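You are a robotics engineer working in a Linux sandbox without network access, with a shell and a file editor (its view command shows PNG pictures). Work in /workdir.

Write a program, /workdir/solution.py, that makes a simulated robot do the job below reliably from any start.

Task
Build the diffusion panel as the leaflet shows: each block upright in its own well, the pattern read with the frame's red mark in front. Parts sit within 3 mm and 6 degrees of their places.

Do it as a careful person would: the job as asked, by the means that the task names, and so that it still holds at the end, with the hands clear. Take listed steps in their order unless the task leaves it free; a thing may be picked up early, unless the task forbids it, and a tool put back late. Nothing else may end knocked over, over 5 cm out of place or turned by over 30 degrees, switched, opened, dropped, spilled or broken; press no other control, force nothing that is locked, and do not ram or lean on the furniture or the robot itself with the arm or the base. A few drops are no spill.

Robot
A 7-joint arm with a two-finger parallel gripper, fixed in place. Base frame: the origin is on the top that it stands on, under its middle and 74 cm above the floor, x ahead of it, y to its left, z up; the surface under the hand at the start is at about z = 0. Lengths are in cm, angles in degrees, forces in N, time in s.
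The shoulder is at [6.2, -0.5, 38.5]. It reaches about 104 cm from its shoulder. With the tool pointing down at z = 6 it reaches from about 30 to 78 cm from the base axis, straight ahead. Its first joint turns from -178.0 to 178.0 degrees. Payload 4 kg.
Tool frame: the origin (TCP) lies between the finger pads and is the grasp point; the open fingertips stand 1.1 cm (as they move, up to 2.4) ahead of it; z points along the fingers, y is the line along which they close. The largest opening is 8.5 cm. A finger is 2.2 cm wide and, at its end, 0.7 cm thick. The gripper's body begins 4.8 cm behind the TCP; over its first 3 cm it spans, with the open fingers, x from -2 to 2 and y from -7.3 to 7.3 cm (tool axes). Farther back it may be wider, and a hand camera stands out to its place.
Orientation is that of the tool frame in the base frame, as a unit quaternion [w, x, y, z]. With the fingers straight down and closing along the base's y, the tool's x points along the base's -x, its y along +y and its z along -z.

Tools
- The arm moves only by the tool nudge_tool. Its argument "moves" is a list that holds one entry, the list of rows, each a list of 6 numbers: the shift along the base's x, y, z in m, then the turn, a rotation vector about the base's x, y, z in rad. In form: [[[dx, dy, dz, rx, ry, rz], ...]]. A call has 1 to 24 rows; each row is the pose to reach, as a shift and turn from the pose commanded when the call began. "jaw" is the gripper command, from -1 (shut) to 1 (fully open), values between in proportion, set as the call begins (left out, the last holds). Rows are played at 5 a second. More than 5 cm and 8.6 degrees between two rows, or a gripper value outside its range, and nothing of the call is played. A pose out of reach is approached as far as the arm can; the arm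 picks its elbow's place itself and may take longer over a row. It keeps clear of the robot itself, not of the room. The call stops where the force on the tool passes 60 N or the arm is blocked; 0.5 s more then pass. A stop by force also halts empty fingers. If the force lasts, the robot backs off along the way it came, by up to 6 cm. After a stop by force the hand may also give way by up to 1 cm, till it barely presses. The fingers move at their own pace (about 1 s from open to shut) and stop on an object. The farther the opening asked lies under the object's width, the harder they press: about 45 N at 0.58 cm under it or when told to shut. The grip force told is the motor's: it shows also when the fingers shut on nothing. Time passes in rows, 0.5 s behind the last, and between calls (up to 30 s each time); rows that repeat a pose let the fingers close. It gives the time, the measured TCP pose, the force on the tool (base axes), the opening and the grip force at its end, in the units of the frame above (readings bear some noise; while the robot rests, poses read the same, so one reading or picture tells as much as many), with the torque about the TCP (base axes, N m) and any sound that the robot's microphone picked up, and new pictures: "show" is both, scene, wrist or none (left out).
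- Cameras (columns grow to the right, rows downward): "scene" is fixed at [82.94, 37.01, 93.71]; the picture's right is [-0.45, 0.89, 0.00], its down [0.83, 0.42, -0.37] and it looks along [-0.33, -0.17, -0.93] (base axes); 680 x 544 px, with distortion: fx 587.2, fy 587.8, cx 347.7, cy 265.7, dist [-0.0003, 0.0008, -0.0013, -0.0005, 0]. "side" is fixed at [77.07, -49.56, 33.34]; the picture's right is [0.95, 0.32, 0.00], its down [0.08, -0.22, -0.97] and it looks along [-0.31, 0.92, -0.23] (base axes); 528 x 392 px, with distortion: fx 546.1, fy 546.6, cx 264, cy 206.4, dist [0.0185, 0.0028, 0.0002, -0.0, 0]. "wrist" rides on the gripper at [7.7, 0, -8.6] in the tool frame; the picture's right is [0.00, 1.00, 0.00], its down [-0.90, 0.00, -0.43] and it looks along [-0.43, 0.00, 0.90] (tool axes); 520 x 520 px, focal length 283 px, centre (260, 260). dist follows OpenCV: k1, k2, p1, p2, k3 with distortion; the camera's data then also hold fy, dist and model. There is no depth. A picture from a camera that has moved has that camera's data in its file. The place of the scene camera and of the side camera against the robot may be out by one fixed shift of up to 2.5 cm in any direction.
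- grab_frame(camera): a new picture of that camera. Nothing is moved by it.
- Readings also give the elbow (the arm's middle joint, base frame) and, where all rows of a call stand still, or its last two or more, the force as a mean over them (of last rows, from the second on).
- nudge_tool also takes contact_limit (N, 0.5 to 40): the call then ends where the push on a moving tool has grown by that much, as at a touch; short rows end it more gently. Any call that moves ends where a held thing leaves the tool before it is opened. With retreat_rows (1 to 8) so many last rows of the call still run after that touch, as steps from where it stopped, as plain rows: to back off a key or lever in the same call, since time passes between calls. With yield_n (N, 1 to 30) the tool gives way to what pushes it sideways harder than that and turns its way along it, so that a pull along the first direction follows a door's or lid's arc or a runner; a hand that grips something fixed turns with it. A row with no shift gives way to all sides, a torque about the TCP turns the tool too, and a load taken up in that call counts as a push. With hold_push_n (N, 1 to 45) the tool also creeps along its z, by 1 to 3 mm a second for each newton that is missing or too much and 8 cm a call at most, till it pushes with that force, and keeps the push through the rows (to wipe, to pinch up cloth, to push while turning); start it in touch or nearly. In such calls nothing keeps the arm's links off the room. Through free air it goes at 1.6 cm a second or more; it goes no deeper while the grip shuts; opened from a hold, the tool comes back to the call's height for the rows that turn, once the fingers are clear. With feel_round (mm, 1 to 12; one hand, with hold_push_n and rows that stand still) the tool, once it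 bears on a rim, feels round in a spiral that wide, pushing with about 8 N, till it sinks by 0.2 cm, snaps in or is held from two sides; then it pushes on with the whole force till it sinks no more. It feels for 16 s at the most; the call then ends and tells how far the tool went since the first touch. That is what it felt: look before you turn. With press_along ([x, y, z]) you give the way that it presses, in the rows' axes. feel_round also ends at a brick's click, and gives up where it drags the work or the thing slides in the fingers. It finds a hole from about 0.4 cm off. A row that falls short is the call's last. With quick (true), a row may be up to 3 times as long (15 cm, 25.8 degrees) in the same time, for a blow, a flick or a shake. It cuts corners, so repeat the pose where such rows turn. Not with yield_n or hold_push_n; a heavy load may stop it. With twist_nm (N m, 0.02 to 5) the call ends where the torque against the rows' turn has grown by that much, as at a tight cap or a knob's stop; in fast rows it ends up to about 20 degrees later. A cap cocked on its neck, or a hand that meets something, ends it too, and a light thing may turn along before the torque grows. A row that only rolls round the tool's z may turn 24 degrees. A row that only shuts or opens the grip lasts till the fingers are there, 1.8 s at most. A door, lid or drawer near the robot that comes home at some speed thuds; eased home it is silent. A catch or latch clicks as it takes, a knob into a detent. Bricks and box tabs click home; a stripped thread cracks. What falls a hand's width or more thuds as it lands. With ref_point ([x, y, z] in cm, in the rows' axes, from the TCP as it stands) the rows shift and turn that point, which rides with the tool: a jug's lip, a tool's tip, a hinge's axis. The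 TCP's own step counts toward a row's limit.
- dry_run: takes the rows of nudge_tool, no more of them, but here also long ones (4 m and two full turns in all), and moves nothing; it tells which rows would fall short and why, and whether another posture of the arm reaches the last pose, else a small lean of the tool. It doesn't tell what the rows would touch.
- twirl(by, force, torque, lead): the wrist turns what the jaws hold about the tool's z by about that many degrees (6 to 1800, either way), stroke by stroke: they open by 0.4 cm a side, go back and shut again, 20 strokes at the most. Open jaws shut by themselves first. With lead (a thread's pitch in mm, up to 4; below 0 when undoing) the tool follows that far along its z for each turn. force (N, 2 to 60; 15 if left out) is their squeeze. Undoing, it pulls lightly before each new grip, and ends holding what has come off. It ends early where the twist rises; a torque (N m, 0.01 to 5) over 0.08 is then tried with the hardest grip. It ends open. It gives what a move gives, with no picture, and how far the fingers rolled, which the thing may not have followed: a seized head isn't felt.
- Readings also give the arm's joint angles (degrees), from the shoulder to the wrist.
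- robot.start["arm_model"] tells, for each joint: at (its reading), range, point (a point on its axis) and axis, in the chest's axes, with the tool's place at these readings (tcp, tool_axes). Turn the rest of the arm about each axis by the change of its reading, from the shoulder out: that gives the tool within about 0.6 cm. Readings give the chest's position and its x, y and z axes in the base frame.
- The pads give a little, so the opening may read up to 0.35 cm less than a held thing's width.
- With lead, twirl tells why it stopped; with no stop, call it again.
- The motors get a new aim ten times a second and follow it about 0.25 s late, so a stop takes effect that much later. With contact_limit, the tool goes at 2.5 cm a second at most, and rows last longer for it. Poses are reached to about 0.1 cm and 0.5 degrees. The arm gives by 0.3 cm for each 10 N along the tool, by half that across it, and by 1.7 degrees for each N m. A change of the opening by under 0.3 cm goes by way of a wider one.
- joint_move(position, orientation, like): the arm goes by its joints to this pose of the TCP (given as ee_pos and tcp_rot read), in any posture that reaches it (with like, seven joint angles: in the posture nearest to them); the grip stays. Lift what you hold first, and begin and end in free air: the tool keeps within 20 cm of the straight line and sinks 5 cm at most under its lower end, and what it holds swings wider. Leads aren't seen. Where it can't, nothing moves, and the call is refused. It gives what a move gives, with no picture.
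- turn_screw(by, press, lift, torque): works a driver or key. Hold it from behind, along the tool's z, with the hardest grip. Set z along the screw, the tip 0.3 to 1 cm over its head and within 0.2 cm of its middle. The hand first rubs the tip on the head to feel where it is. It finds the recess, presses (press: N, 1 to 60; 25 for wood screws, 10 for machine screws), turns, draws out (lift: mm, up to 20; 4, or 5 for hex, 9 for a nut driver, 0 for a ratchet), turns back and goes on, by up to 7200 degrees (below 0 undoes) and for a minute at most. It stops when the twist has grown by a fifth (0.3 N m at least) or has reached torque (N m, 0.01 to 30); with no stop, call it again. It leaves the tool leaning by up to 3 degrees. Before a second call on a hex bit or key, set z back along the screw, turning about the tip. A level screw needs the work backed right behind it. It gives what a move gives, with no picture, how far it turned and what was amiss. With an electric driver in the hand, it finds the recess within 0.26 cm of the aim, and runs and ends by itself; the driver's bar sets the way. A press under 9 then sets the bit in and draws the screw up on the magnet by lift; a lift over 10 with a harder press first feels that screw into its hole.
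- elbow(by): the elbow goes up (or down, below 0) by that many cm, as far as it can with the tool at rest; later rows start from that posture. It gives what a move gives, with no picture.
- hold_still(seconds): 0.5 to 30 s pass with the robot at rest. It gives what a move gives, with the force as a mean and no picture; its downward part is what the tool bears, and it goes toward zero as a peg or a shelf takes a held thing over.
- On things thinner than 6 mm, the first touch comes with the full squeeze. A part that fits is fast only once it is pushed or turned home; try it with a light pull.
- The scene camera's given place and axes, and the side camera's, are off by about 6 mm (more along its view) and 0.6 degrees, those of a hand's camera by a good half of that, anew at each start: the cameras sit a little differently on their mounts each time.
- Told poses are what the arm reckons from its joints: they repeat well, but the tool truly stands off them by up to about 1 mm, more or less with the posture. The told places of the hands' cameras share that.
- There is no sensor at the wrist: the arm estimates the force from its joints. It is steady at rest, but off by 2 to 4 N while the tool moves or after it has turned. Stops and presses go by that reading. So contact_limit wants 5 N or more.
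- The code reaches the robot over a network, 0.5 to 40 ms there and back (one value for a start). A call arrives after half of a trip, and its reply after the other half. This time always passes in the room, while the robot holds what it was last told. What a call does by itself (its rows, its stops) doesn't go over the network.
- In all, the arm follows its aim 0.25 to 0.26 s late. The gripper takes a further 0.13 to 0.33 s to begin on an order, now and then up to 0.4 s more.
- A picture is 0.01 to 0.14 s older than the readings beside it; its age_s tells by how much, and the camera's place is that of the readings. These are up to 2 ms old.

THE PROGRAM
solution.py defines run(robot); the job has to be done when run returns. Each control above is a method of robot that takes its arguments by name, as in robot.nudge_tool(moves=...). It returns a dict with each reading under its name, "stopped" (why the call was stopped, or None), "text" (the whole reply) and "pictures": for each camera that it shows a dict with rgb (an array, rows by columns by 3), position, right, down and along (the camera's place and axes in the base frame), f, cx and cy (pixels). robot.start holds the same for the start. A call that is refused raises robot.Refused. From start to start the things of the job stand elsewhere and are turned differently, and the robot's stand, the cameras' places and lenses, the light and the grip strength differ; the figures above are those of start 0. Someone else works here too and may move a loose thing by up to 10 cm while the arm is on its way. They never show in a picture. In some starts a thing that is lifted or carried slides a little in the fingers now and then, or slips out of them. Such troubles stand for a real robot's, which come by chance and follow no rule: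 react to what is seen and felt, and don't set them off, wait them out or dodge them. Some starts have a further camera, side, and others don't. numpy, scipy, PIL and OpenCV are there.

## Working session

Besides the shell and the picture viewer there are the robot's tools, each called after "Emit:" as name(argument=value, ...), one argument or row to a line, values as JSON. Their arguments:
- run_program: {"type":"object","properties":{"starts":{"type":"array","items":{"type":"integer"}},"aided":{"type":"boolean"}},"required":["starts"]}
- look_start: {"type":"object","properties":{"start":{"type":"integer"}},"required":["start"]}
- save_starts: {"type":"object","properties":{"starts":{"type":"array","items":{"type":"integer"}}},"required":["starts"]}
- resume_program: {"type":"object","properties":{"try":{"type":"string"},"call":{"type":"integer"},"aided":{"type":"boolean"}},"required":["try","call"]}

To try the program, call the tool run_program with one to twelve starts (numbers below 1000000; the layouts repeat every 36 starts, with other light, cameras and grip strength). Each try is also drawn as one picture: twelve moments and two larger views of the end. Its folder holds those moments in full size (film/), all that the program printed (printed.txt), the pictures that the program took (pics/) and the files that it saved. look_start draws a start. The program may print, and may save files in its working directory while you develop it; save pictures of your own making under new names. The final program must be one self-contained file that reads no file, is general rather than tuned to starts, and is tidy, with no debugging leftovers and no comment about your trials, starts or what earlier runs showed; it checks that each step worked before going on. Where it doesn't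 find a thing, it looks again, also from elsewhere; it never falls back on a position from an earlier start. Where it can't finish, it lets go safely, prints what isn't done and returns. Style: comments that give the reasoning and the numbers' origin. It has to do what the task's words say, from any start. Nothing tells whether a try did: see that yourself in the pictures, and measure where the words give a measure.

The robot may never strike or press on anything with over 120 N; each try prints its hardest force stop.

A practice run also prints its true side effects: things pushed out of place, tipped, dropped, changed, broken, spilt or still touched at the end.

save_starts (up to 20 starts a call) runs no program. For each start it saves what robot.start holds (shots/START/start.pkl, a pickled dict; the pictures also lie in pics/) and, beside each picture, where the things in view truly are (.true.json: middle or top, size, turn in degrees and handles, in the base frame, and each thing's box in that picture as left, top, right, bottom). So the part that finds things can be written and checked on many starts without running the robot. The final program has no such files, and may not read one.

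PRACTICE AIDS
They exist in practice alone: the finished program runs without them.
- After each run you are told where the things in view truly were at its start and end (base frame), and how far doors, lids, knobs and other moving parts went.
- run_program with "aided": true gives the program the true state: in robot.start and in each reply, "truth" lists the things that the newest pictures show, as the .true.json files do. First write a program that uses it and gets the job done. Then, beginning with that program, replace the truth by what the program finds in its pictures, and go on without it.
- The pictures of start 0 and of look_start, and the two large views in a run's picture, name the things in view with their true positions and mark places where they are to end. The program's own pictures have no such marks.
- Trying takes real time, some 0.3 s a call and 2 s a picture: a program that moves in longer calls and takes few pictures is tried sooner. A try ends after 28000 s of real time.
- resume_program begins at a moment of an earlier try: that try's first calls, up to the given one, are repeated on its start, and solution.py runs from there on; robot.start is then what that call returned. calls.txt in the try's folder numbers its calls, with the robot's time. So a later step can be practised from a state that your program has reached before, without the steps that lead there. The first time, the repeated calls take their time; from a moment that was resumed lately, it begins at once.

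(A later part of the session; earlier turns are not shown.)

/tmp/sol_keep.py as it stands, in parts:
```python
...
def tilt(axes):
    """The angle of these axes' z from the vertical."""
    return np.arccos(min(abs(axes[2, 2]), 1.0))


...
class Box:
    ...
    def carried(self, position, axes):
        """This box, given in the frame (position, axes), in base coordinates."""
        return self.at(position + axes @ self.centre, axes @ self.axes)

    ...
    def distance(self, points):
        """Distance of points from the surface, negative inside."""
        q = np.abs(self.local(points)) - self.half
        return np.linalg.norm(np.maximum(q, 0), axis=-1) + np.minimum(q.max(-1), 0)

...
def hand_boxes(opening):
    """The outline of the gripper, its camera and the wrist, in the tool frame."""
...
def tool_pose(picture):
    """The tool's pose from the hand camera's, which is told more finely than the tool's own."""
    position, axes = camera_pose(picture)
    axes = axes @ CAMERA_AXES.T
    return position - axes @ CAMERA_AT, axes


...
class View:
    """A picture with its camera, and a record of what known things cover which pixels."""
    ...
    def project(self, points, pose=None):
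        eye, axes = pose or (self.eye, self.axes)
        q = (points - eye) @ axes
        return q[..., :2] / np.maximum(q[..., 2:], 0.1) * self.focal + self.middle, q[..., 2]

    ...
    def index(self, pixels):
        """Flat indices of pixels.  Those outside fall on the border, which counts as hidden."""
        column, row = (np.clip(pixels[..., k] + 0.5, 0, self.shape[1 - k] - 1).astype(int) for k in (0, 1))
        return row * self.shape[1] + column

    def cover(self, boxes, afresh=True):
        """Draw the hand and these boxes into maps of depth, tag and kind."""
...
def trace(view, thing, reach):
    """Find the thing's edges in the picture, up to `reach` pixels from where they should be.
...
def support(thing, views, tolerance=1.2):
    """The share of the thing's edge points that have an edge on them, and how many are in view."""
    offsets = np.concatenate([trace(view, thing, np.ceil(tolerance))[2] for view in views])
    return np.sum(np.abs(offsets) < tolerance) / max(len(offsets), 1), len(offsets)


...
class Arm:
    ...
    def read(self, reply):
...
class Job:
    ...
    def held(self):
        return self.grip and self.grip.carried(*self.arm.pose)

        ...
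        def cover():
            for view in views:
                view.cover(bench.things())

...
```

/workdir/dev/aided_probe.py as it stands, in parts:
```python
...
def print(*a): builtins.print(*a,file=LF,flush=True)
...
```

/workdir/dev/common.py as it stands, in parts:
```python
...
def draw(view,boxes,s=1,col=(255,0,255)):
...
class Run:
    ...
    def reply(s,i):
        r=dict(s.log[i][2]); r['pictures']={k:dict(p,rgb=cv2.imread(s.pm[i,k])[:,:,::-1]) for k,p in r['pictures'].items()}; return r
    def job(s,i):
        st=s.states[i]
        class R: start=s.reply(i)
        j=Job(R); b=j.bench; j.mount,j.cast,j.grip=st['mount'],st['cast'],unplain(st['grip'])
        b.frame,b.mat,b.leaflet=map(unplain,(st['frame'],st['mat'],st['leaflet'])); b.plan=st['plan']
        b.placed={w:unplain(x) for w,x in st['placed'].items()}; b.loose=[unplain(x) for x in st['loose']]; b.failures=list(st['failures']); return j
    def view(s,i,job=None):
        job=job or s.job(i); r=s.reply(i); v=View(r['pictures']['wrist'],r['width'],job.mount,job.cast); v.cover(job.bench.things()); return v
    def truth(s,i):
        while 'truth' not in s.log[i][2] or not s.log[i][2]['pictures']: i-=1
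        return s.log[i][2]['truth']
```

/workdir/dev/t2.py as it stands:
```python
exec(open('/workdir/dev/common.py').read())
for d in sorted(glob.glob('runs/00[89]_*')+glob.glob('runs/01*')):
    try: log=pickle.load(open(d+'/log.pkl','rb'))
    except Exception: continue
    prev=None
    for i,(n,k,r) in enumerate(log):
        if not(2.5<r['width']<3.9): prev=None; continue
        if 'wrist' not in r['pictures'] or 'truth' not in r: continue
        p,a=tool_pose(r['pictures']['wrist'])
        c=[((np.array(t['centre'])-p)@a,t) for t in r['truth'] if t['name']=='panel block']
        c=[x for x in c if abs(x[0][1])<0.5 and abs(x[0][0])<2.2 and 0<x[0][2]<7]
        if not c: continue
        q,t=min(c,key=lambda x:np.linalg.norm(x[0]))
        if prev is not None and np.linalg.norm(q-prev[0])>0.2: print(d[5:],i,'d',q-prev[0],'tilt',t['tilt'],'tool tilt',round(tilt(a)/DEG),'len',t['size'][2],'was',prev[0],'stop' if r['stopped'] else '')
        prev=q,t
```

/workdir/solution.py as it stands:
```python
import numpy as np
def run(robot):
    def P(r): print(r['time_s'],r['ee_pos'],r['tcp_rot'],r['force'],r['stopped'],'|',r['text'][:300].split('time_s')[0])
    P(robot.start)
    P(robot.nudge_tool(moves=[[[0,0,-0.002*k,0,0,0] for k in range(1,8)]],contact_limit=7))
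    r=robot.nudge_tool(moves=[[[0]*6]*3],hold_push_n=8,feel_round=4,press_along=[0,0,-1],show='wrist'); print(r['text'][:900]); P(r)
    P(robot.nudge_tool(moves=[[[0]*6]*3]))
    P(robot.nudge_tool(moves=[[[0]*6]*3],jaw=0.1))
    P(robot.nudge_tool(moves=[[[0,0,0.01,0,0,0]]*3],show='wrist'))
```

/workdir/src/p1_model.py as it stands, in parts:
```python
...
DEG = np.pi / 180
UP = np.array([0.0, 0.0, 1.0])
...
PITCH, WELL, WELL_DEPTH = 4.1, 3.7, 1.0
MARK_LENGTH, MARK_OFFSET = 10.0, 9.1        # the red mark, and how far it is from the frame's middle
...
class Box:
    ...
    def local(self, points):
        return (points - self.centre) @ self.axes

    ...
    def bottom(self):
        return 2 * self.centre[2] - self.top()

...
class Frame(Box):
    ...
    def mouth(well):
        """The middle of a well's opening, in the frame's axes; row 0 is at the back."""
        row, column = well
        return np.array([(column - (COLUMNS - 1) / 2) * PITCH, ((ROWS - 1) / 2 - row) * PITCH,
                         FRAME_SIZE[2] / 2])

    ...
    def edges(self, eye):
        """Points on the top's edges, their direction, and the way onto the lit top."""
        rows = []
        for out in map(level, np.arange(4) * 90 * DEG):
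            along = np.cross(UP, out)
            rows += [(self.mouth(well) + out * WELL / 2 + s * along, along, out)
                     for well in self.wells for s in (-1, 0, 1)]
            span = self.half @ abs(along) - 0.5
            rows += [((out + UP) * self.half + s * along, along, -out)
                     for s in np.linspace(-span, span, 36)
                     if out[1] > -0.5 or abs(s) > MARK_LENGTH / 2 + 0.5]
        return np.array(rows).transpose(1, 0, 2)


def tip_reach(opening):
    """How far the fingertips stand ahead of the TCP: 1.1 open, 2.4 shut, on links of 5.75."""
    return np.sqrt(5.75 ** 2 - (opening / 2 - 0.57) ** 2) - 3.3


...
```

Emit:
resume_program(
  try="010_start0",
  call=128,
)

```text
start 0: the program ran to its end; ended at 292 s after 5 calls; force stops 0; side effects: none; picture: runs/011_start0/film.png
truly, at the start (base frame, cm): panel frame middle [46.8, 27.0, 2.2], turned 90.0 degrees; panel block middle [52.3, 2.0, 3.4], turned 86.0 degrees; panel block middle [45.3, -5.0, 5.4], turned 93.0 degrees; panel block middle [52.3, 45.0, 2.4], turned 91.0 degrees; panel block middle [44.8, 53.7, 4.4], turned 169.0 degrees; panel block middle [45.3, 9.0, 3.4], turned 87.0 degrees; panel block middle [38.3, 45.0, 4.4], turned 94.0 degrees; panel block middle [59.3, 45.0, 2.4], turned 92.0 degrees; panel block middle [52.3, 52.0, 3.4], turned 90.0 degrees; panel block middle [38.3, 2.0, 5.4], turned 88.0 degrees; panel block middle [59.3, 2.0, 2.4], turned 86.0 degrees; panel block middle [45.3, 59.0, 5.4], turned 93.0 degrees; panel block middle [51.0, -3.6, 4.4], turned 84.0 degrees; panel block middle [52.3, 59.0, 5.4], turned 89.0 degrees; panel block middle [57.9, 10.3, 2.4], turned 1.0 degrees; panel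 block middle [36.7, 8.5, 4.4], turned -45.0 degrees
truly, at the end (base frame, cm): panel frame middle [46.7, 27.0, 2.2], turned 90.0 degrees; panel block middle [52.9, 22.9, 4.9], turned 0.0 degrees; panel block middle [45.3, -5.0, 5.4], turned 93.0 degrees; panel block middle [44.7, 35.2, 3.9], turned 90.0 degrees; panel block middle [44.8, 53.7, 4.4], turned 169.0 degrees; panel block middle [40.6, 18.7, 4.9], turned 0.0 degrees; panel block middle [37.5, 42.1, 4.4], turned 89.0 degrees; panel block middle [48.8, 31.1, 3.9], turned -180.0 degrees; panel block middle [44.7, 27.0, 4.9], turned -180.0 degrees; panel block middle [38.3, 2.0, 5.4], turned 88.0 degrees; panel block middle [52.9, 18.8, 3.9], turned 90.0 degrees; panel block middle [45.3, 59.0, 5.4], turned 93.0 degrees; panel block middle [51.0, -3.6, 4.4], turned 84.0 degrees; panel block middle [52.3, 59.0, 5.4], turned 89.0 degrees; panel block middle [40.6, 27.0, 3.9], turned 0.0 degrees; panel block middle [36.7, 8.5, 4.4], turned -45.0 degrees
279.5 [53.11, 31.13, 8.49] [0.001, 0.992, 0.003, 0.128] [0.3, 0.5, -0.4] None | 
281.2 [53.12, 31.17, 8.02] [0.001, 0.992, 0.003, 0.128] [0.4, -0.9, 1.1] stopped in row 5: the force on the tool changed by as much as was asked; the commanded pose now lies on the row's line, as far along as the tool got | 
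time_s: 288.2
ee_pos: [52.62, 31.07, 7.01]
tcp_rot: [0.0, 0.991, 0.002, 0.132]
force: [0.1, -0.2, 1.2]
mean force: [-0.01, -0.37, 6.79]
moment: [0.24, -0.08, -0.01]
width: 3.6
gripper_force: 44.4
joint angles: [52.9, 54.3, 22.6, 97.4, -24.6, 20.4, -18.4]
elbow: [27.19, 27.01, 62.81]
joints allow a turn about the tool's z of: [190.0, -270.0]
the tool went since the first touch: [-0.55, -0.12, -0.99]
chest position: [-0.0, 0.01, 38.47]
chest axes: [[1.0, 0.0, 0.0], [0.0, 1.0, 0.0], [0.0, 0.0, 1.0]]
stopped in row 3: it sank and bears again, or is held from two sides; the commanded pose is now the measured one
288.2 [52.62, 31.07, 7.01] [0.0, 0.991, 0.002, 0.132] [0.1, -0.2, 1.2] stopped in row 3: it sank and bears again, or is held from two sides; the commanded pose is now the measured one | 
289.3 [52.62, 31.08, 7.01] [0.0, 0.991, 0.002, 0.131] [-0.5, -0.6, 1.1] None | 
290.9 [52.62, 31.07, 7.01] [0.0, 0.991, 0.002, 0.131] [0.3, -1.1, 0.8] None | 
292.0 [52.6, 31.02, 8.01] [0.0, 0.991, 0.002, 0.132] [0.5, 0.2, -1.4] None |
```

```bash
cd /workdir && cp /tmp/sol_keep.py solution.py; ls runs; python3 - <<'P'
import re,glob,numpy as np
for f in sorted(glob.glob('/workdir/runs/0*/log.txt')):
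    g=None
    for l in open(f):
        m=re.search(r'(pick|measure_load) done \[([^\]]*)\]',l)
        if m:
            v=np.array(m[2].split(),float)
            if m[1]!='pick' and g is not None and np.linalg.norm(v-g)>0.24: print(f[14:-8],l.split()[0],(v-g).round(2))
            g=v
P
sed -i 's/if not c: continue/if not c: N[0]+=1; continue\n        N[1]+=1/; s/^for d in/N=[0,0]\nfor d in/; s/00\[89\]_/00[2-9]_/' dev/t2.py; echo 'print(N)' >> dev/t2.py; python3 dev/t2.py 2>&1 | tail -30
```

```text
002_start1
004_start0
004_start1
005_start0
005_start4
006_start1
006_start12
006_start15
006_start17
006_start2
006_start21
006_start25
006_start3
006_start35
006_start7
007_start0
008_start0
008_start1
008_start17
008_start21
008_start3
008_start35
009_start0
010_start0
010_start28
010_start3
010_start35
010_start5
010_start9
011_start0
008_start0 [171 [-0.2   0.03  0.2 ]
008_start0 [197 [-0.17  0.03  0.24]
008_start17 [256 [-0.04 -0.02  0.39]
008_start17 [273 [ 0.   -0.02  0.25]
008_start17 [512 [-0.23  0.    0.13]
008_start17 [774 [ 0.   -0.01  0.26]
008_start35 [734 [0.07 0.03 0.55]
008_start35 [757 [-0.07  0.03  0.29]
010_start3 [56 [0.   0.   0.24]
010_start3 [147 [0.   0.   0.61]
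010_start35 [457 [ 0.   -0.02  0.24]
010_start5 [153 [-0.55  0.02  2.08]
010_start9 [200 [ 0.42 -0.04 -0.38]
010_start9 [263 [-0.18  0.    0.18]
010_start9 [905 [ 0.   -0.04  0.63]
Traceback (most recent call last):
  File "/workdir/dev/t2.py", line 7, in <module>
    for i,(n,k,r) in enumerate(log):
          ^^^^^^^
ValueError: too many values to unpack (expected 3)
```

```bash
cd /workdir && cat > dev/t2.py <<'P'
exec(open('/workdir/dev/common.py').read())
N=0
for d in sorted(glob.glob('runs/008_*')+glob.glob('runs/010*')):
    try: log=pickle.load(open(d+'/log.pkl','rb'))
    except Exception: continue
    prev=None
    for i,(n,k,r) in enumerate(log):
        if 'wrist' not in r['pictures'] or 'truth' not in r: continue
        p,a=tool_pose(r['pictures']['wrist'])
        c=[((np.array(t['centre'])-p)@a,t) for t in r['truth'] if t['name']=='panel block']
        c=[x for x in c if abs(x[0][1])<0.5 and abs(x[0][0])<2.2 and 0<x[0][2]<7]
        if not c: prev=None; continue
        q,t=min(c,key=lambda x:np.linalg.norm(x[0]))
        if 2.5<r['width']<3.9 and prev is not None:
            N+=prev[2]>4
            if np.linalg.norm(q-prev[0])>0.18: print(d[5:],i,'d',q-prev[0],'tilt',t['tilt'],'tool tilt',round(tilt(a)/DEG),'len',t['size'][2],'was',prev[0],'first' if prev[2]>4 else '','stop' if r['stopped'] else '')
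        prev=q,t,r['width']
print(N)
P
python3 dev/t2.py; grep -B3 -A6 '^\[153' runs/010_start5/log.txt | cut -c1-150; sed -n '/^\[170/,/^\[195/p' runs/010_start5/log.txt | cut -c1-250;  grep -B3 'out of reach' runs/010_start28/log.txt | cut -c1-250
```

```text
008_start1 254 d [-0.22 -0.01 -0.05] tilt 0 tool tilt 0 len 5.0 was [ 0.15 -0.    3.23] first 
008_start35 734 d [ 0.1  -0.04  0.5 ] tilt 2 tool tilt 15 len 3.0 was [0.24 0.   2.43] first 
008_start35 757 d [-0.07 -0.06  0.23] tilt 0 tool tilt 0 len 3.0 was [-0.03  0.06  2.15] first 
010_start0 248 d [0.16 0.34 0.01] tilt 0 tool tilt 0 len 5.0 was [-0.05 -0.13  1.94] first 
010_start0 278 d [ 0.19 -0.17  0.02] tilt 0 tool tilt 0 len 7.0 was [0.   0.17 2.96] first 
010_start0 290 d [-0.19 -0.01  0.08] tilt 0 tool tilt 0 len 7.0 was [0.13 0.14 2.91] first 
010_start0 355 d [0.1  0.15 0.06] tilt 1 tool tilt 0 len 7.0 was [-0.15 -0.03  2.94] first 
010_start0 391 d [0.09 0.22 0.11] tilt 0 tool tilt 0 len 7.0 was [-0.05 -0.09  4.51] first 
010_start0 530 d [ 0.13  0.14 -0.02] tilt 10 tool tilt 25 len 9.0 was [-0.87  0.07  4.14]  
010_start28 290 d [ 0.22 -0.01 -0.01] tilt 0 tool tilt 0 len 3.0 was [-0.1   0.02  2.7 ] first 
010_start3 147 d [ 0.01 -0.06  0.56] tilt 1 tool tilt 0 len 7.0 was [0.05 0.03 3.09] first 
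010_start35 457 d [ 0.21 -0.01  0.07] tilt 0 tool tilt 0 len 9.0 was [-0.09  0.03  4.29]  
010_start5 101 d [-0.18  0.03  0.09] tilt 1 tool tilt 0 len 5.0 was [ 0.15 -0.01  3.74] first 
194
[145 t=299.4] measure_load done [0.02 0.01 3.76] lean 0.2 foot 2.42 [ 0.02 -0.  ] frame [47.23 27.29  2.17]
[147 t=302.4] pick T[59.96 52.21  3.42] lean 0 cost 2.1 tilt 15 head -0 open 5.2 [-0.37  0.    2.31] (3, 3)
[151 t=312.0] pick done [-0.4   0.    2.33] 3.61
[153 t=316.2] measure_load done [-0.95  0.02  4.41] lean 7.8 foot 5.02 [-0.04  0.14] frame [47.33 27.3   2.17]
[154 t=317.5] insert (3, 3)
[154 t=317.5] line_up (3, 3)
[155 t=319.0] measure_load done [-0.97  0.02  4.48] lean 1.9 foot 3.67 [ 0.02 -0.13] frame [47.23 27.28  2.17]
[156 t=320.0] measure_load done [-0.97  0.02  4.47] lean 0.1 foot 3.78 [-0.03  0.05] frame [47.24 27.29  2.17]
[157 t=322.6] measure_load done [-0.97  0.02  4.47] lean 0.1 foot 2.41 [0.02 0.  ] frame [47.22 27.28  2.17]
[159 t=325.4] pick O[40.45 43.85  4.42] lean 0 cost 0.6 tilt 0 head -30 open 5.2 [0.   0.   3.12] (0, 3)
[170 t=349.0] pick O[38.54  9.33  4.42] lean 0 cost 0.5 tilt 0 head -87 open 5.2 [0.   0.   3.12] (1, 0)
[175 t=361.1] pick done [-0.01  0.    3.11] 3.61
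[176 t=363.1] STOP stopped in row 6: the held thing left the tool; the commanded pose is now the measured one [-0.1, -1.0, -1.0] [38.49, 9.5, 17.09] [47.0, 32.0, 42.2, 125.9, -37.5, 35.6, -64.4]
[176 t=363.1] PRINT Looking again, as the orange block has left the fingers.
[180 t=371.3] STOP None [-2.5, 1.3, 1.3] [30.08, 13.47, 22.09] [69.5, 9.7, 34.1, 145.0, 13.9, 15.1, -49.4]
[180 t=371.3] PRINT Looking again, as the hand didn't get through (out of reach).
[184 t=379.1] STOP None [-1.3, 0.5, 1.2] [20.58, 15.71, 26.67] [35.7, -4.5, -35.2, 145.0, 28.0, 35.5, -93.5]
[184 t=379.1] PRINT Looking again, as the hand didn't get through (out of reach).
[190 t=388.7] STOP None [-1.4, 0.6, 1.0] [11.7, 18.95, 28.65] [105.3, -4.3, 4.9, 139.3, 22.8, 50.4, -116.0]
[190 t=388.7] PRINT Looking again, as the hand didn't get through (out of reach).
[191 t=390.9] STOP None [-1.5, 1.6, 1.0] [10.43, 15.58, 26.05] [57.6, -6.8, -32.9, 145.0, 11.3, 41.6, -98.9]
[191 t=390.9] PRINT Looking again, as the hand didn't get through (out of reach).
[192 t=391.9] STOP None [-1.3, 2.2, 1.4] [10.35, 15.4, 25.94] [47.7, -7.7, -41.3, 145.1, 9.4, 41.0, -95.9]
[192 t=391.9] PRINT Looking again, as the hand didn't get through (out of reach).
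[193 t=392.7] STOP None [-1.4, 2.3, 0.7] [10.29, 15.32, 25.98] [42.7, -8.1, -45.1, 144.9, 8.0, 41.2, -93.5]
[193 t=392.7] PRINT Looking again, as the hand didn't get through (out of reach).
[194 t=393.5] STOP None [-2.5, 2.2, 0.4] [10.22, 15.22, 25.97] [36.8, -9.1, -49.7, 144.9, 6.2, 41.1, -90.8]
[194 t=393.5] PRINT Looking again, as the hand didn't get through (out of reach).
[195 t=394.2] STOP None [-1.9, 2.2, 0.0] [10.2, 15.12, 25.85] [32.8, -9.8, -52.7, 145.1, 4.9, 40.7, -88.8]
[254 t=480.8] measure_load done [ 0.   -0.03  3.3 ] lean 2.4 foot 4.28 [-1.18 -1.22] frame [47.81 25.58  2.12]
[255 t=482.6] measure_load done [ 0.  -0.   3.3] lean 0.0 foot 1.84 [-1.28 -1.23] frame [47.81 25.58  2.12]
[263 t=496.1] STOP None [0.4, 1.9, 0.0] [31.07, 18.41, 19.47] [82.5, 21.3, 37.0, 145.0, 50.6, 5.0, -99.0]
[263 t=496.1] PRINT Looking again, as the hand didn't get through (out of reach).
```

```bash
cd /workdir && sed -n '/^\[191/,/^\[250/p' runs/010_start0/log.txt | grep -v 'measure_load\|line_up\|insert\|pick done' | sed 's/stopped in row.*tool got//' | cut -c1-220; echo; sed -n '/^\[334/,/^\[385/p' runs/010_start35/log.txt | grep -v 'measure_load\|line_up\|insert' | sed 's/stopped in row.*tool got//' | cut -c1-220; python3 - <<'P'
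import pickle
log=pickle.load(open('/workdir/runs/010_start0/log.pkl','rb'))
for i in (100,125,200,210,220,228,235,242,248,278,301,420): print(i,log[i][2]['ee_pos'],log[i][2]['joint angles'],log[i][2]['elbow'])
log=pickle.load(open('/workdir/runs/010_start35/log.pkl','rb'))
for i in range(358,365): print(i,log[i][2]['ee_pos'],log[i][2]['width'],log[i][2]['gripper_force'],log[i][1].get('jaw'),log[i][2]['stopped'])
P
```

```text
[191 t=366.9] PRINT Looking again, as the block won't go into its well.
[197 t=378.2] take_stock done missing [0, 0, 0, 0] placed 7 strays ['T[40.7  18.78  4.8 ] lean 5', 'T[44.73 27.02  4.74] lean 3']
[203 t=389.9] pick T[40.7  18.78  4.8 ] lean 5 cost 1.2 tilt 5 head 1 open 5.2 [0.   0.   3.22] T[45.85 10.03  3.22] lean 0
[219 t=426.1] take_stock done missing [0, 1, 0, 0] placed 6 strays ['C[52.81 19.05  3.86] lean 88', 'T[55.15  6.99  2.65] lean 1']
[226 t=447.4] take_stock done missing [0, 1, 0, 0] placed 6 strays []
[226 t=447.4] pick T[53.   23.08  4.72] lean 0 cost 0.0 tilt 0 head 0 open 5.2 [0.   0.   2.12] T[59.35 -4.97  3.22] lean 0
[229 t=462.3] STOP  [-0.3, -0.2, 0.3] [53.06, 23.04, 7.46] [-8.0, 78.8, -72.1, 89.5, 78.6, 72.2, -78.5]
[229 t=462.3] PRINT Looking again, as the way down wasn't free ().
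[235 t=472.7] take_stock done missing [0, 1, 0, 0] placed 7 strays []
[242 t=495.8] take_stock done missing [0, 1, 0, 0] placed 7 strays []
[242 t=495.8] pick T[45.87 10.03  3.22] lean 0 cost 0.9 tilt 0 head 89 open 5.2 [0.   0.   2.12] (0, 0)

[334 t=622.2] PRINT Looking again, as the block won't go into its well.
[340 t=633.8] take_stock done missing [0, 0, 0, 0] placed 12 strays []
[346 t=647.5] pick O[45.34 52.03  4.35] lean 0 cost 3.2 tilt 0 head -1 open 5.2 [0.   0.   4.72] (2, 4)
[350 t=656.4] pick done [ 0.02 -0.    4.73] 3.6
[351 t=658.5] STOP stopped in row 5: the held thing left the tool; the commanded pose is now the measured one [0.0, -0.2, -0.7] [45.21, 52.02, 13.11] [57.5, 62.0, 12.1, 55.4, -12.2, 63.7, -47.4]
[351 t=658.5] PRINT Looking again, as the orange block has left the fingers.
[357 t=668.6] take_stock done missing [0, 0, 0, 0] placed 13 strays []
[357 t=668.6] pick O[45.33 52.03  4.35] lean 0 cost 3.6 tilt 0 head -2 open 5.2 [0.   0.   4.72] (2, 4)
[361 t=676.3] pick done [ 0.03 -0.    4.73] 3.6
[362 t=677.9] PRINT Looking again, as the orange block has left the fingers.
[363 t=678.6] STOP stopped in row 1: the held thing left the tool; the commanded pose is now the measured one [1.0, 1.4, 0.2] [45.26, 52.06, 13.11] [57.5, 62.1, 11.8, 55.1, -11.7, 63.8, -47.9]
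[363 t=678.6] PRINT Looking again, as the hand didn't get through (stopped in row 1: the held thing left the tool; the commanded pose is now the measured one).
[369 t=688.8] take_stock done missing [0, 0, 0, 0] placed 13 strays []
[369 t=688.8] pick O[45.31 51.98  4.35] lean 0 cost 3.7 tilt 0 head -2 open 5.2 [0.   0.   4.72] (2, 4)
[373 t=696.9] pick done [ 0.04 -0.    4.71] 3.6
[380 t=711.7] pick O[53.64 -3.87  4.35] lean 0 cost 0.5 tilt 0 head 28 open 5.2 [0.   0.   3.12] (3, 2)
[384 t=721.2] pick done [-0.04 -0.    3.08] 3.6
[391 t=737.9] pick B[38.35  2.03  5.35] lean 0 cost 0.1 tilt 0 head -3 open 5.2 [0.   0.   4.12] (0, 1)
[395 t=746.3] pick done [0.04 0.   4.14] 3.6
[402 t=761.7] pick B[38.31 52.06  5.35] lean 0 cost 0.1 tilt 0 head 4 open 5.2 [0.   0.   4.12] (1, 3)
[406 t=770.1] pick done [ 0.01 -0.    4.11] 3.6
[413 t=785.5] pick B[45.34 -4.95  5.35] lean 0 cost 0.1 tilt 0 head 3 open 5.2 [0.   0.   4.12] (3, 4)
[418 t=795.1] pick done [-0.06  0.    4.11] 3.6
[423 t=808.7] STOP  [-0.1, -0.7, -0.1] [53.47, 35.74, 11.99] [38.1, 55.5, 2.6, 72.4, -2.7, 52.3, -22.2]
[427 t=813.8] STOP  [0.8, -0.9, 1.7] [53.61, 35.79, 12.0] [38.1, 55.7, 2.7, 71.9, -2.8, 52.6, -22.6]
[431 t=818.8] STOP  [-1.3, -0.6, 1.6] [53.45, 35.76, 11.97] [38.1, 55.5, 2.6, 72.5, -2.9, 52.2, -22.6]
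[435 t=824.0] STOP  [0.4, 0.3, 0.0] [53.61, 35.82, 11.98] [38.2, 55.6, 2.8, 72.2, -3.0, 52.2, -23.0]
[439 t=829.1] STOP  [0.5, 0.3, -0.8] [53.32, 35.73, 12.01] [38.3, 55.3, 2.8, 72.9, -2.9, 51.8, -23.2]
[443 t=834.3] STOP  [0.9, 0.0, 0.8] [53.41, 35.67, 11.98] [38.2, 55.3, 2.7, 72.9, -2.9, 51.8, -23.1]
[447 t=839.5] STOP  [-0.4, -0.7, 0.0] [53.44, 35.78, 12.01] [38.2, 55.4, 2.6, 72.6, -2.8, 52.0, -22.7]
[449 t=841.6] PRINT Looking again, as the block won't go into its well.
[455 t=853.3] take_stock done missing [0, 0, 0, 0] placed 17 strays []
[462 t=871.8] pick B[54.22 57.77  5.35] lean 0 cost 3.9 tilt 15 head 79 open 5.2 [-1.03 -0.    5.34] (2, 0)
[466 t=881.4] pick done [-1.02 -0.    5.32] 3.6
[471 t=894.8] STOP  [-0.2, 0.4, 0.8] [52.3, 18.63, 13.11] [24.8, 40.0, 2.1, 111.7, 5.0, 13.6, -15.0]
[475 t=900.2] STOP  [-0.9, 2.1, -0.7] [52.28, 18.71, 13.14] [25.2, 40.0, 2.4, 111.6, 4.8, 13.8, -15.4]
[481 t=908.9] pick B[45.31 59.06  5.35] lean 0 cost 3.5 tilt 15 head 4 open 5.2 [-1.03 -0.    5.34] (2, 2)
[485 t=917.5] pick done [-1.06  0.    5.29] 3.6
[497 t=943.4] take_stock done missing [0, 0, 0, 0] placed 20 strays []
[498 t=953.0] PRINT The panel is built.
100 [52.41, 52.02, 6.92] [60.4, 78.3, 47.0, 38.8, -47.9, 74.8, -121.8] [27.02, 35.6, 46.52]
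125 [52.84, 31.09, 12.04] [54.8, 49.2, 26.2, 96.9, -23.2, 26.6, -18.9] [24.9, 25.8, 65.81]
200 [54.77, 7.02, 6.24] [11.7, 49.0, 3.4, 112.9, -4.1, 3.8, -5.6] [37.2, 5.9, 66.11]
210 [45.86, 9.77, 7.55] [25.4, 46.5, 19.7, 115.2, -42.0, 25.3, -62.8] [34.01, 12.71, 67.29]
220 [44.84, -8.51, 31.01] [-57.5, 65.3, -105.8, 102.5, 62.4, 98.4, -50.5] [25.3, -32.7, 56.59]
228 [53.02, 23.02, 10.0] [-8.2, 76.7, -73.8, 89.0, 76.0, 74.2, -77.0] [46.21, -6.8, 48.8]
235 [47.57, 23.01, 20.63] [-10.1, 61.8, -78.9, 100.6, 68.6, 74.7, -85.2] [41.98, -7.49, 58.88]
242 [41.69, 57.34, 31.03] [47.8, 67.0, -66.8, 26.2, 59.7, 100.9, -72.2] [32.58, 27.89, 55.49]
248 [40.75, 18.95, 11.82] [-14.0, 70.9, -76.4, 114.7, 77.5, 70.3, -96.0] [44.09, -10.58, 52.81]
278 [40.75, 31.09, 15.87] [9.8, 53.1, -54.2, 100.0, 51.8, 55.5, -174.9] [38.99, 4.9, 64.21]
301 [48.91, 23.08, 19.39] [-1.4, 49.3, -51.3, 94.2, 43.9, 58.6, -64.3] [37.5, -1.61, 66.29]
420 [38.37, 2.08, 9.33] [-13.3, 42.0, -22.8, 129.3, 54.0, 18.6, -58.1] [33.1, -7.0, 69.89]
358 [45.31, 52.0, 13.07] 5.25 0.0 0.22352941176470598 None
359 [45.28, 52.04, 10.63] 5.25 0.1 None None
360 [45.23, 52.02, 9.11] 5.25 0.1 None None
361 [45.24, 52.02, 9.15] 3.6 36.8 -1.0 None
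362 [45.27, 52.06, 13.14] 0.0 19.4 None None
363 [45.26, 52.06, 13.11] 0.0 23.5 None stopped in row 1: the held thing left the tool; the commanded pose is now the measured one
364 [45.27, 52.03, 13.64] 0.0 23.2 None None
```

```bash
cd /workdir && python3 - <<'P'
s=open('src/p1_model.py').read()
old=s[s.index('        """Points on the top\'s edges, their direction'):s.index('def tip_reach')]
new='''        """Points on the wells' rims and on the outline, their direction, and the way onto the lit wood."""
        rows = []
        for out in map(level, np.arange(4) * 90 * DEG):
            along = np.cross(UP, out)
            rows += [(self.mouth(well) + out * WELL / 2 + s * along, along, out)
                     for well in self.wells for s in (-1, 0, 1)]
            # A side that is in view looks like the top, so there it is the lower edge that shows.
            edge = out + (-UP if self.local(eye) @ out > self.half @ abs(out) else UP)
            span = self.half @ abs(along) - 0.5
            rows += [(edge * self.half + s * along, along, -out)
                     for s in np.linspace(-span, span, 36)
                     if out[1] > -0.5 or abs(s) > MARK_LENGTH / 2 + 0.5]
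        return np.array(rows).transpose(1, 0, 2)


'''
open('src/p1_model.py','w').write(s.replace(old,new))
P
cat > dev/t3.py <<'P'
# frame fit at every measure_load picture, started from the calibrated frame shifted as the truth says
exec(open('/workdir/dev/common.py').read())
for n in sys.argv[1:]:
    r=Run(n); ks=[k for k,s in r.states.items() if s['by']=='measure_load']
    f0=r.job(ks[0]).bench.frame; res=[]; parts=[]
    for k in ks[::2]:
        j=r.job(k); j.bench.frame=f0; v=r.view(k,j); v.cover([j.held()],afresh=False)
        f=fit(f0,[v],np.array([0.1,0.1,0,0,0,0.004])); sh,c=support(f,[v])
        t=r.truth(k)[0]; res.append([k,*(f.centre[:2]-t['centre'][:2]),sh,c,j.held().bottom()])
        p,nn,o=trace(v,f,2); q=f.local(p); px=v.project(p)[1]/v.focal
        outer=(abs(q[:,:2])>f.half[:2]-0.01).any(1); low=q[:,2]<0
        parts.append([np.nanmedian((o*px)[m]) if np.isfinite(o[m]).sum()>5 else np.nan for m in (outer&low,outer&~low,~outer&(nn[:,1]>.7),~outer&(nn[:,1]<-.7),~outer&(abs(nn[:,1])<.7))])
    res=np.array(res); print(n,'mean',res[:,1:3].mean(0),'sd',res[:,1:3].std(0),'min',res[:,1:5].min(0),'max',res[:,1:3].max(0),'edge bias',100*np.nanmean(parts,0))
P
python3 dev/t3.py 010_start0 010_start35 010_start3 & python3 dev/t3.py 010_start28 010_start9 010_start5; wait
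```

```text
010_start28 mean [0.02 0.02] sd [0.03 0.05] min [-0.07 -0.16  0.    0.  ] max [0.11 0.34] edge bias [ 2.    0.44 -1.13  1.1   0.54]
010_start9 mean [-0.06  0.02] sd [0.04 0.04] min [-0.18 -0.17  0.    0.  ] max [-0.01  0.2 ] edge bias [ 1.42  0.59 -2.12  1.57  0.1 ]
010_start5 mean [ 0.02 -0.01] sd [0.02 0.02] min [-0.03 -0.04  0.79 62.  ] max [0.05 0.03] edge bias [ 7.66  0.18 -1.86  0.11 -0.08]
010_start0 mean [0.03 0.1 ] sd [0.03 0.07] min [-0.05 -0.02  0.   20.  ] max [0.13 0.38] edge bias [ 1.45 -0.28 -0.81  1.66  0.82]
010_start35 mean [0.03 0.03] sd [0.05 0.04] min [-0.12 -0.13  0.64 27.  ] max [0.13 0.22] edge bias [ 2.31  0.75 -2.15  1.45 -0.5 ]
010_start3 mean [0.04 0.04] sd [0.03 0.03] min [-0.04 -0.13  0.73 25.  ] max [0.11 0.07] edge bias [ 3.    0.66 -1.27  0.46  0.03]
```

```bash
cd /workdir && cat > dev/t4.py <<'P'
exec(open('/workdir/dev/common.py').read())
import re
rows=[]
for n in sys.argv[1:]:
    r=Run(n)
    for l in open(r.dir+'/log.txt'):
        k=int(l[1:].split()[0]) if l.startswith('[') else 0
        if 'pick done' in l and k<max(r.states)-10:
            kp=max(q for q in r.states if q<k); kn=min(q for q in r.states if q>k)
            j=r.job(kn)
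            if not j.grip or tilt(j.grip.axes)>0.05: continue
            # all pictures with the block low in a well or on the rim
            q=kn
            while q in r.states or q+1 in r.states:
                if q in r.states:
                    if r.states[q]['by']!='measure_load': break
                    jj=r.job(q); v=r.view(q,jj); h=j.grip.carried(*v.tool)
                    sunk=jj.bench.frame.top()-jj.held().bottom()
                    if 0<sunk<1.3 and jj.bench.frame.distance(h.centre)<6:
                        h2=fit(h,[v],np.array([0,.1,.5,0,0,.005]),(5,3,2),v.tool[1]); v.cover([h2],afresh=False)
                        f=fit(r.job(kp).bench.frame,[v],np.array([0.1,0.1,0,0,0,0.004]))
                        foot=h2.centre-h2.axes[:,2]*np.sign(h2.axes[2,2])*h2.half[2]
                        o=np.r_[(f.local(foot)[:2]+[2.05,0])%4.1-2.05,0]; o=(f.axes@o)@v.tool[1]
                        rows.append([int(n.split('start')[1]),q,h.kind,sunk>0.6,*o[:2],(h2.centre-h.centre)@v.tool[1][:,2],sunk])
                q+=1
rows=np.array(rows); np.save('/tmp/rows%s.npy'%sys.argv[1],rows)
P
python3 dev/t4.py 010_start0 010_start35 010_start3 & python3 dev/t4.py 010_start28 010_start9 010_start5; wait; python3 - <<'P'
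import numpy as np,glob,cv2
R=np.vstack([np.load(f) for f in glob.glob('/tmp/rows010*')])
ims=[]
for k in range(4):
    im=np.full((400,400,3),255,'u1')
    for s in (-.2,-.1,0,.1,.2): c=int(200+s*700); im[c,:]=im[:,c]=200 if s else 100
    for r in R[R[:,2]==k]: cv2.putText(im,'%d'%r[0],(int(196+r[4]*700),int(204-r[5]*700)),0,0.35,(0,140,0) if r[3] else (0,0,255))
    ims.append(im); m=(R[:,2]==k)&(R[:,3]==1); print(k,R[m,4:7].mean(0).round(3),R[m,4:7].std(0).round(3))
cv2.imwrite('/workdir/dev/a.png',np.hstack(ims))
P
```

```text
0 [-0.01   0.004  0.068] [0.031 0.028 0.049]
1 [-0.011 -0.003  0.05 ] [0.042 0.028 0.051]
2 [-0.002 -0.008  0.06 ] [0.031 0.025 0.041]
3 [0.01  0.005 0.051] [0.037 0.032 0.022]
```

View /workdir/dev/a.png

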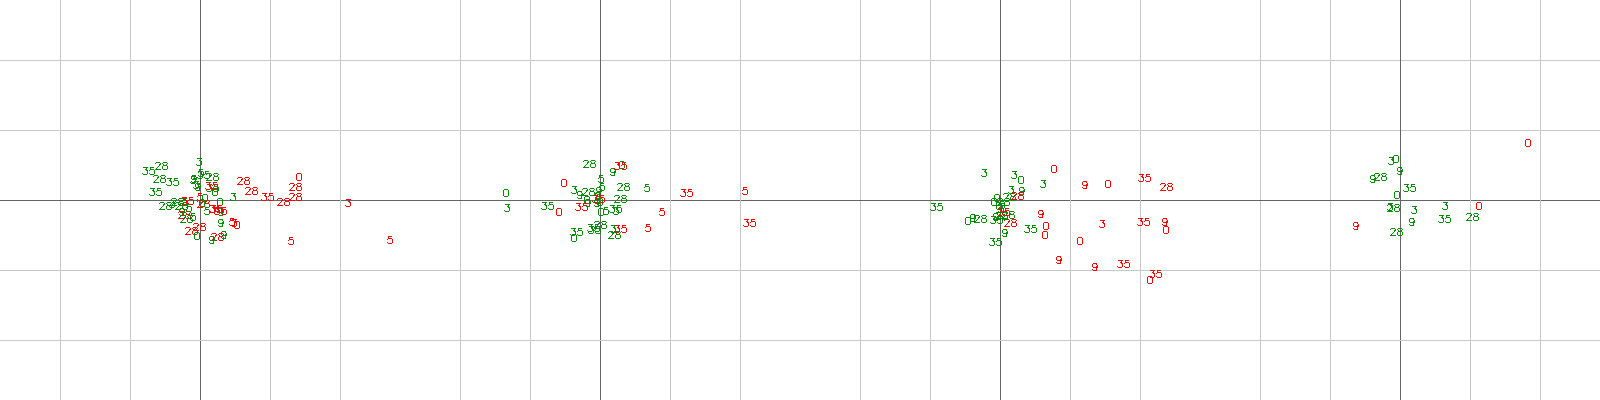

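```bash
cd /workdir && python3 - <<'P'
import re,glob,numpy as np,collections,pickle
C=collections.Counter()
for f in sorted(glob.glob('/workdir/runs/0*/log.txt')):
    log=None
    for l in open(f):
        m=re.search(r'pick ([CTOB])\[([^\]]*)\] lean (\d+) cost .* tilt (\d+).*open \S+ \[([^\]]*)\]',l)
        if m:
            d=round((3+2*'CTOB'.index(m[1]))/2+2.32-float(m[5].split()[2]),1); C[d if m[3]=='0' and m[4]=='0' else 'x']+=1; cur=(m[1],m[2],m[3],m[4],d)
        if 'left the fingers' in l:
            log=log or pickle.load(open(f[:-3]+'pkl','rb')); k=int(l[1:].split()[0])
            c=max(i for i in range(k) if log[i][1].get('jaw')==-1)
            print(f[14:-8],k,cur,'moved',(np.array(log[k][2]['ee_pos'])-log[c][2]['ee_pos']).round(0),'dt',round(log[k][2]['time_s']-log[c][2]['time_s'],1))
print(C)
P
cat > dev/t5.py <<'P'
exec(open('/workdir/dev/common.py').read())
r=Run('010_start0'); s=r.reply(0); v=View(s['pictures']['side']); pose=tool_pose(s['pictures']['wrist'])
bs=[b.carried(*pose) for b in hand_boxes(8.5)]
u=v.project(pose[0])[0].astype(int)*5; a=draw(v,[],5); b=draw(v,bs[:9],5); sl=np.s_[max(u[1]-600,0):u[1]+150,max(u[0]-400,0):u[0]+400]
cv2.imwrite('dev/a.png',np.hstack([a[sl],b[sl]]))
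P
python3 dev/t5.py; ls runs/00[2-7]*/pics/*side.png | wc -l
```

```text
008_start17 668 ('O', '56.38 -6.37  4.39', '0', '0', 2.7) moved [ 0.  0. 10.] dt 2.1
008_start17 696 ('O', '56.31 -3.65  4.3 ', '0', '0', 2.7) moved [-2. 21. 10.] dt 4.4
008_start17 763 ('B', '52.24 59.03  5.3 ', '0', '15', 1.5) moved [ -1. -15.  12.] dt 3.9
008_start3 95 ('T', '45.31  9.04  3.37', '0', '0', 1.1) moved [-0. -0.  9.] dt 2.4
008_start35 178 ('T', '59.32 52.06  3.35', '0', '15', 2.5) moved [ -4. -13.   5.] dt 3.8
008_start35 771 ('T', '45.79  4.27  3.35', '0', '0', 2.7) moved [-0.  4.  5.] dt 3.3
010_start3 170 ('O', '45.31 52.02  4.44', '0', '0', 1.1) moved [  2. -16.   7.] dt 3.7
010_start3 248 ('B', '45.31 59.01  5.44', '0', '15', 2.6) moved [ 0. -0. 10.] dt 2.0
010_start35 138 ('T', '52.37 52.05  3.35', '0', '0', 1.1) moved [0. 0. 7.] dt 2.1
010_start35 351 ('O', '45.34 52.03  4.35', '0', '0', 1.1) moved [0. 0. 4.] dt 2.1
010_start35 362 ('O', '45.33 52.03  4.35', '0', '0', 1.1) moved [0. 0. 4.] dt 1.6
010_start5 176 ('O', '38.54  9.33  4.42', '0', '0', 2.7) moved [-0.  0. 10.] dt 2.0
Counter({2.7: 97, 1.1: 80, 'x': 65, 1.6: 56, 0.8: 1})
29
```

```bash
cd /workdir && cat > solution.py <<'P'
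import numpy as np
def run(robot):
    def P(r): print(r['time_s'],r['ee_pos'],r['tcp_rot'],r['elbow'],r['joint angles'],r['stopped'])
    P(robot.start)
    r=robot.elbow(by=30); P(r); print(r['text'][-250:])
    P(robot.nudge_tool(moves=[[[0]*6]*3]))
    r=robot.elbow(by=30); P(r); print(r['text'][-150:])
P
```

```text
(no output)
```

Emit:
resume_program(
  try="010_start0",
  call=2,
)

```text
start 0: the program ran to its end; ended at 9 s after 3 calls; force stops 0; side effects: none; picture: runs/012_start0/film.png
truly, at the start (base frame, cm): panel frame middle [46.8, 27.0, 2.2], turned 90.0 degrees; panel block middle [52.3, 2.0, 3.4], turned 86.0 degrees; panel block middle [45.3, -5.0, 5.4], turned 93.0 degrees; panel block middle [52.3, 45.0, 2.4], turned 91.0 degrees; panel block middle [44.8, 53.7, 4.4], turned 169.0 degrees; panel block middle [45.3, 9.0, 3.4], turned 87.0 degrees; panel block middle [38.3, 45.0, 4.4], turned 94.0 degrees; panel block middle [59.3, 45.0, 2.4], turned 92.0 degrees; panel block middle [52.3, 52.0, 3.4], turned 90.0 degrees; panel block middle [38.3, 2.0, 5.4], turned 88.0 degrees; panel block middle [59.3, 2.0, 2.4], turned 86.0 degrees; panel block middle [45.3, 59.0, 5.4], turned 93.0 degrees; panel block middle [51.0, -3.6, 4.4], turned 84.0 degrees; panel block middle [52.3, 59.0, 5.4], turned 89.0 degrees; panel block middle [57.9, 10.3, 2.4], turned 1.0 degrees; panel block middle [36.7, 8.5, 4.4], turned -45.0 degrees
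truly, at the end (base frame, cm): panel frame middle [46.8, 27.0, 2.2], turned 90.0 degrees; panel block middle [52.3, 2.0, 3.4], turned 86.0 degrees; panel block middle [45.3, -5.0, 5.4], turned 93.0 degrees; panel block middle [52.3, 45.0, 2.4], turned 91.0 degrees; panel block middle [44.8, 53.7, 4.4], turned 169.0 degrees; panel block middle [45.3, 9.0, 3.4], turned 87.0 degrees; panel block middle [38.3, 45.0, 4.4], turned 94.0 degrees; panel block middle [59.3, 45.0, 2.4], turned 92.0 degrees; panel block middle [52.3, 52.0, 3.4], turned 90.0 degrees; panel block middle [38.3, 2.0, 5.4], turned 88.0 degrees; panel block middle [59.3, 2.0, 2.4], turned 86.0 degrees; panel block middle [45.3, 59.0, 5.4], turned 93.0 degrees; panel block middle [51.0, -3.6, 4.4], turned 84.0 degrees; panel block middle [52.3, 59.0, 5.4], turned 89.0 degrees; panel block middle [57.9, 10.3, 2.4], turned 1.0 degrees; panel block middle [36.7, 8.5, 4.4], turned -45.0 degrees
6.6 [44.81, 1.77, 31.0] [0.001, 1.0, 0.0, 0.0] [18.2, 1.51, 78.71] [9.4, 16.8, 8.8, 105.6, -2.9, 57.8, 0.5] None
7.5 [44.81, 1.77, 30.99] [0.001, 1.0, -0.001, 0.0] [18.2, 1.51, 78.71] [9.4, 16.8, 8.8, 105.6, -2.9, 57.8, 0.5] None
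per_force: 0.1
joint angles: [9.4, 16.8, 8.8, 105.6, -2.9, 57.8, 0.5]
elbow: [18.2, 1.51, 78.71]
out of reach, approached as far as the arm can: row 1
chest position: [-0.0, 0.01, 38.47]
chest axes: [[1.0, 0.0, 0.0], [0.0, 1.0, 0.0], [0.0, 0.0, 1.0]]
8.6 [44.81, 1.77, 31.0] [0.001, 1.0, -0.001, 0.0] [18.2, 1.51, 78.71] [9.4, 16.8, 8.8, 105.6, -2.9, 57.8, 0.5] None
9.4 [44.81, 1.77, 31.0] [0.001, 1.0, -0.001, 0.0] [18.2, 1.51, 78.71] [9.4, 16.8, 8.8, 105.6, -2.9, 57.8, 0.5] None
 of reach, approached as far as the arm can: row 1
chest position: [-0.0, 0.01, 38.47]
chest axes: [[1.0, 0.0, 0.0], [0.0, 1.0, 0.0], [0.0, 0.0, 1.0]]
```

```bash
cd /workdir && cp /tmp/sol_keep.py solution.py; cat > dev/t6.py <<'P'
import sys,glob,pickle,numpy as np,re
np.set_printoptions(suppress=True,precision=1)
for d in sorted(sum((glob.glob('/workdir/runs/'+a) for a in sys.argv[1:]),[])):
    log=pickle.load(open(d+'/log.pkl','rb')); known=[np.array(t['centre']) for t in log[0][2]['truth']]; tcp=[]
    picks=[(int(l[1:].split()[0]),re.search(r'pick (\S\[[^\]]*\])',l)[1]) for l in open(d+'/log.txt') if re.search(r'pick \S\[',l)]
    for i,(n,k,r) in enumerate(log):
        p=np.array(r['ee_pos'])
        if not r['pictures']: continue
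        for t in r.get('truth',[]):
            c=np.array(t['centre'])
            if t['foot_top_z'][0]<1 and min(np.linalg.norm(c-q) for q in known)>1:
                known.append(c)
                if np.linalg.norm((c-p)[:2])>2.5 and t['tilt']==0: print(d[14:],i,t['size'][2],c,'hand',p,'w',r['width'],'target',[x for x in picks if x[0]<i][-1:])
P
python3 dev/t6.py '008*' '010*' | awk '$2>12' | cut -c1-150 | head -40
```

```text
008_start1 57 3.0 [55.5 47.7  2.4] hand [54.3 54.6  6.8] w 5.22 target [(54, 'C[54.31 54.99  2.35]')]
008_start17 763 9.0 [52.  54.3  5.4] hand [50.7 44.3 23.2] w 0.0 target [(757, 'B[52.24 59.03  5.3 ]')]
008_start35 583 2.5 [49.2 25.1  2.2] hand [44.5 19.9 12.4] w 3.6 target [(467, 'B[38.32  2.03  5.35]')]
010_start0 87 7.0 [37.5 42.1  4.4] hand [45.3 45.  13.3] w 5.29 target [(86, 'T[45.3  45.05  3.22]')]
010_start28 58 3.0 [54.  10.5  2.4] hand [58.6  7.6  6.6] w 5.16 target [(56, 'C[58.68  7.71  2.37]')]
010_start3 170 7.0 [46.  46.   4.4] hand [47.2 36.1 16.7] w 0.0 target [(164, 'O[45.31 52.02  4.44]')]
```

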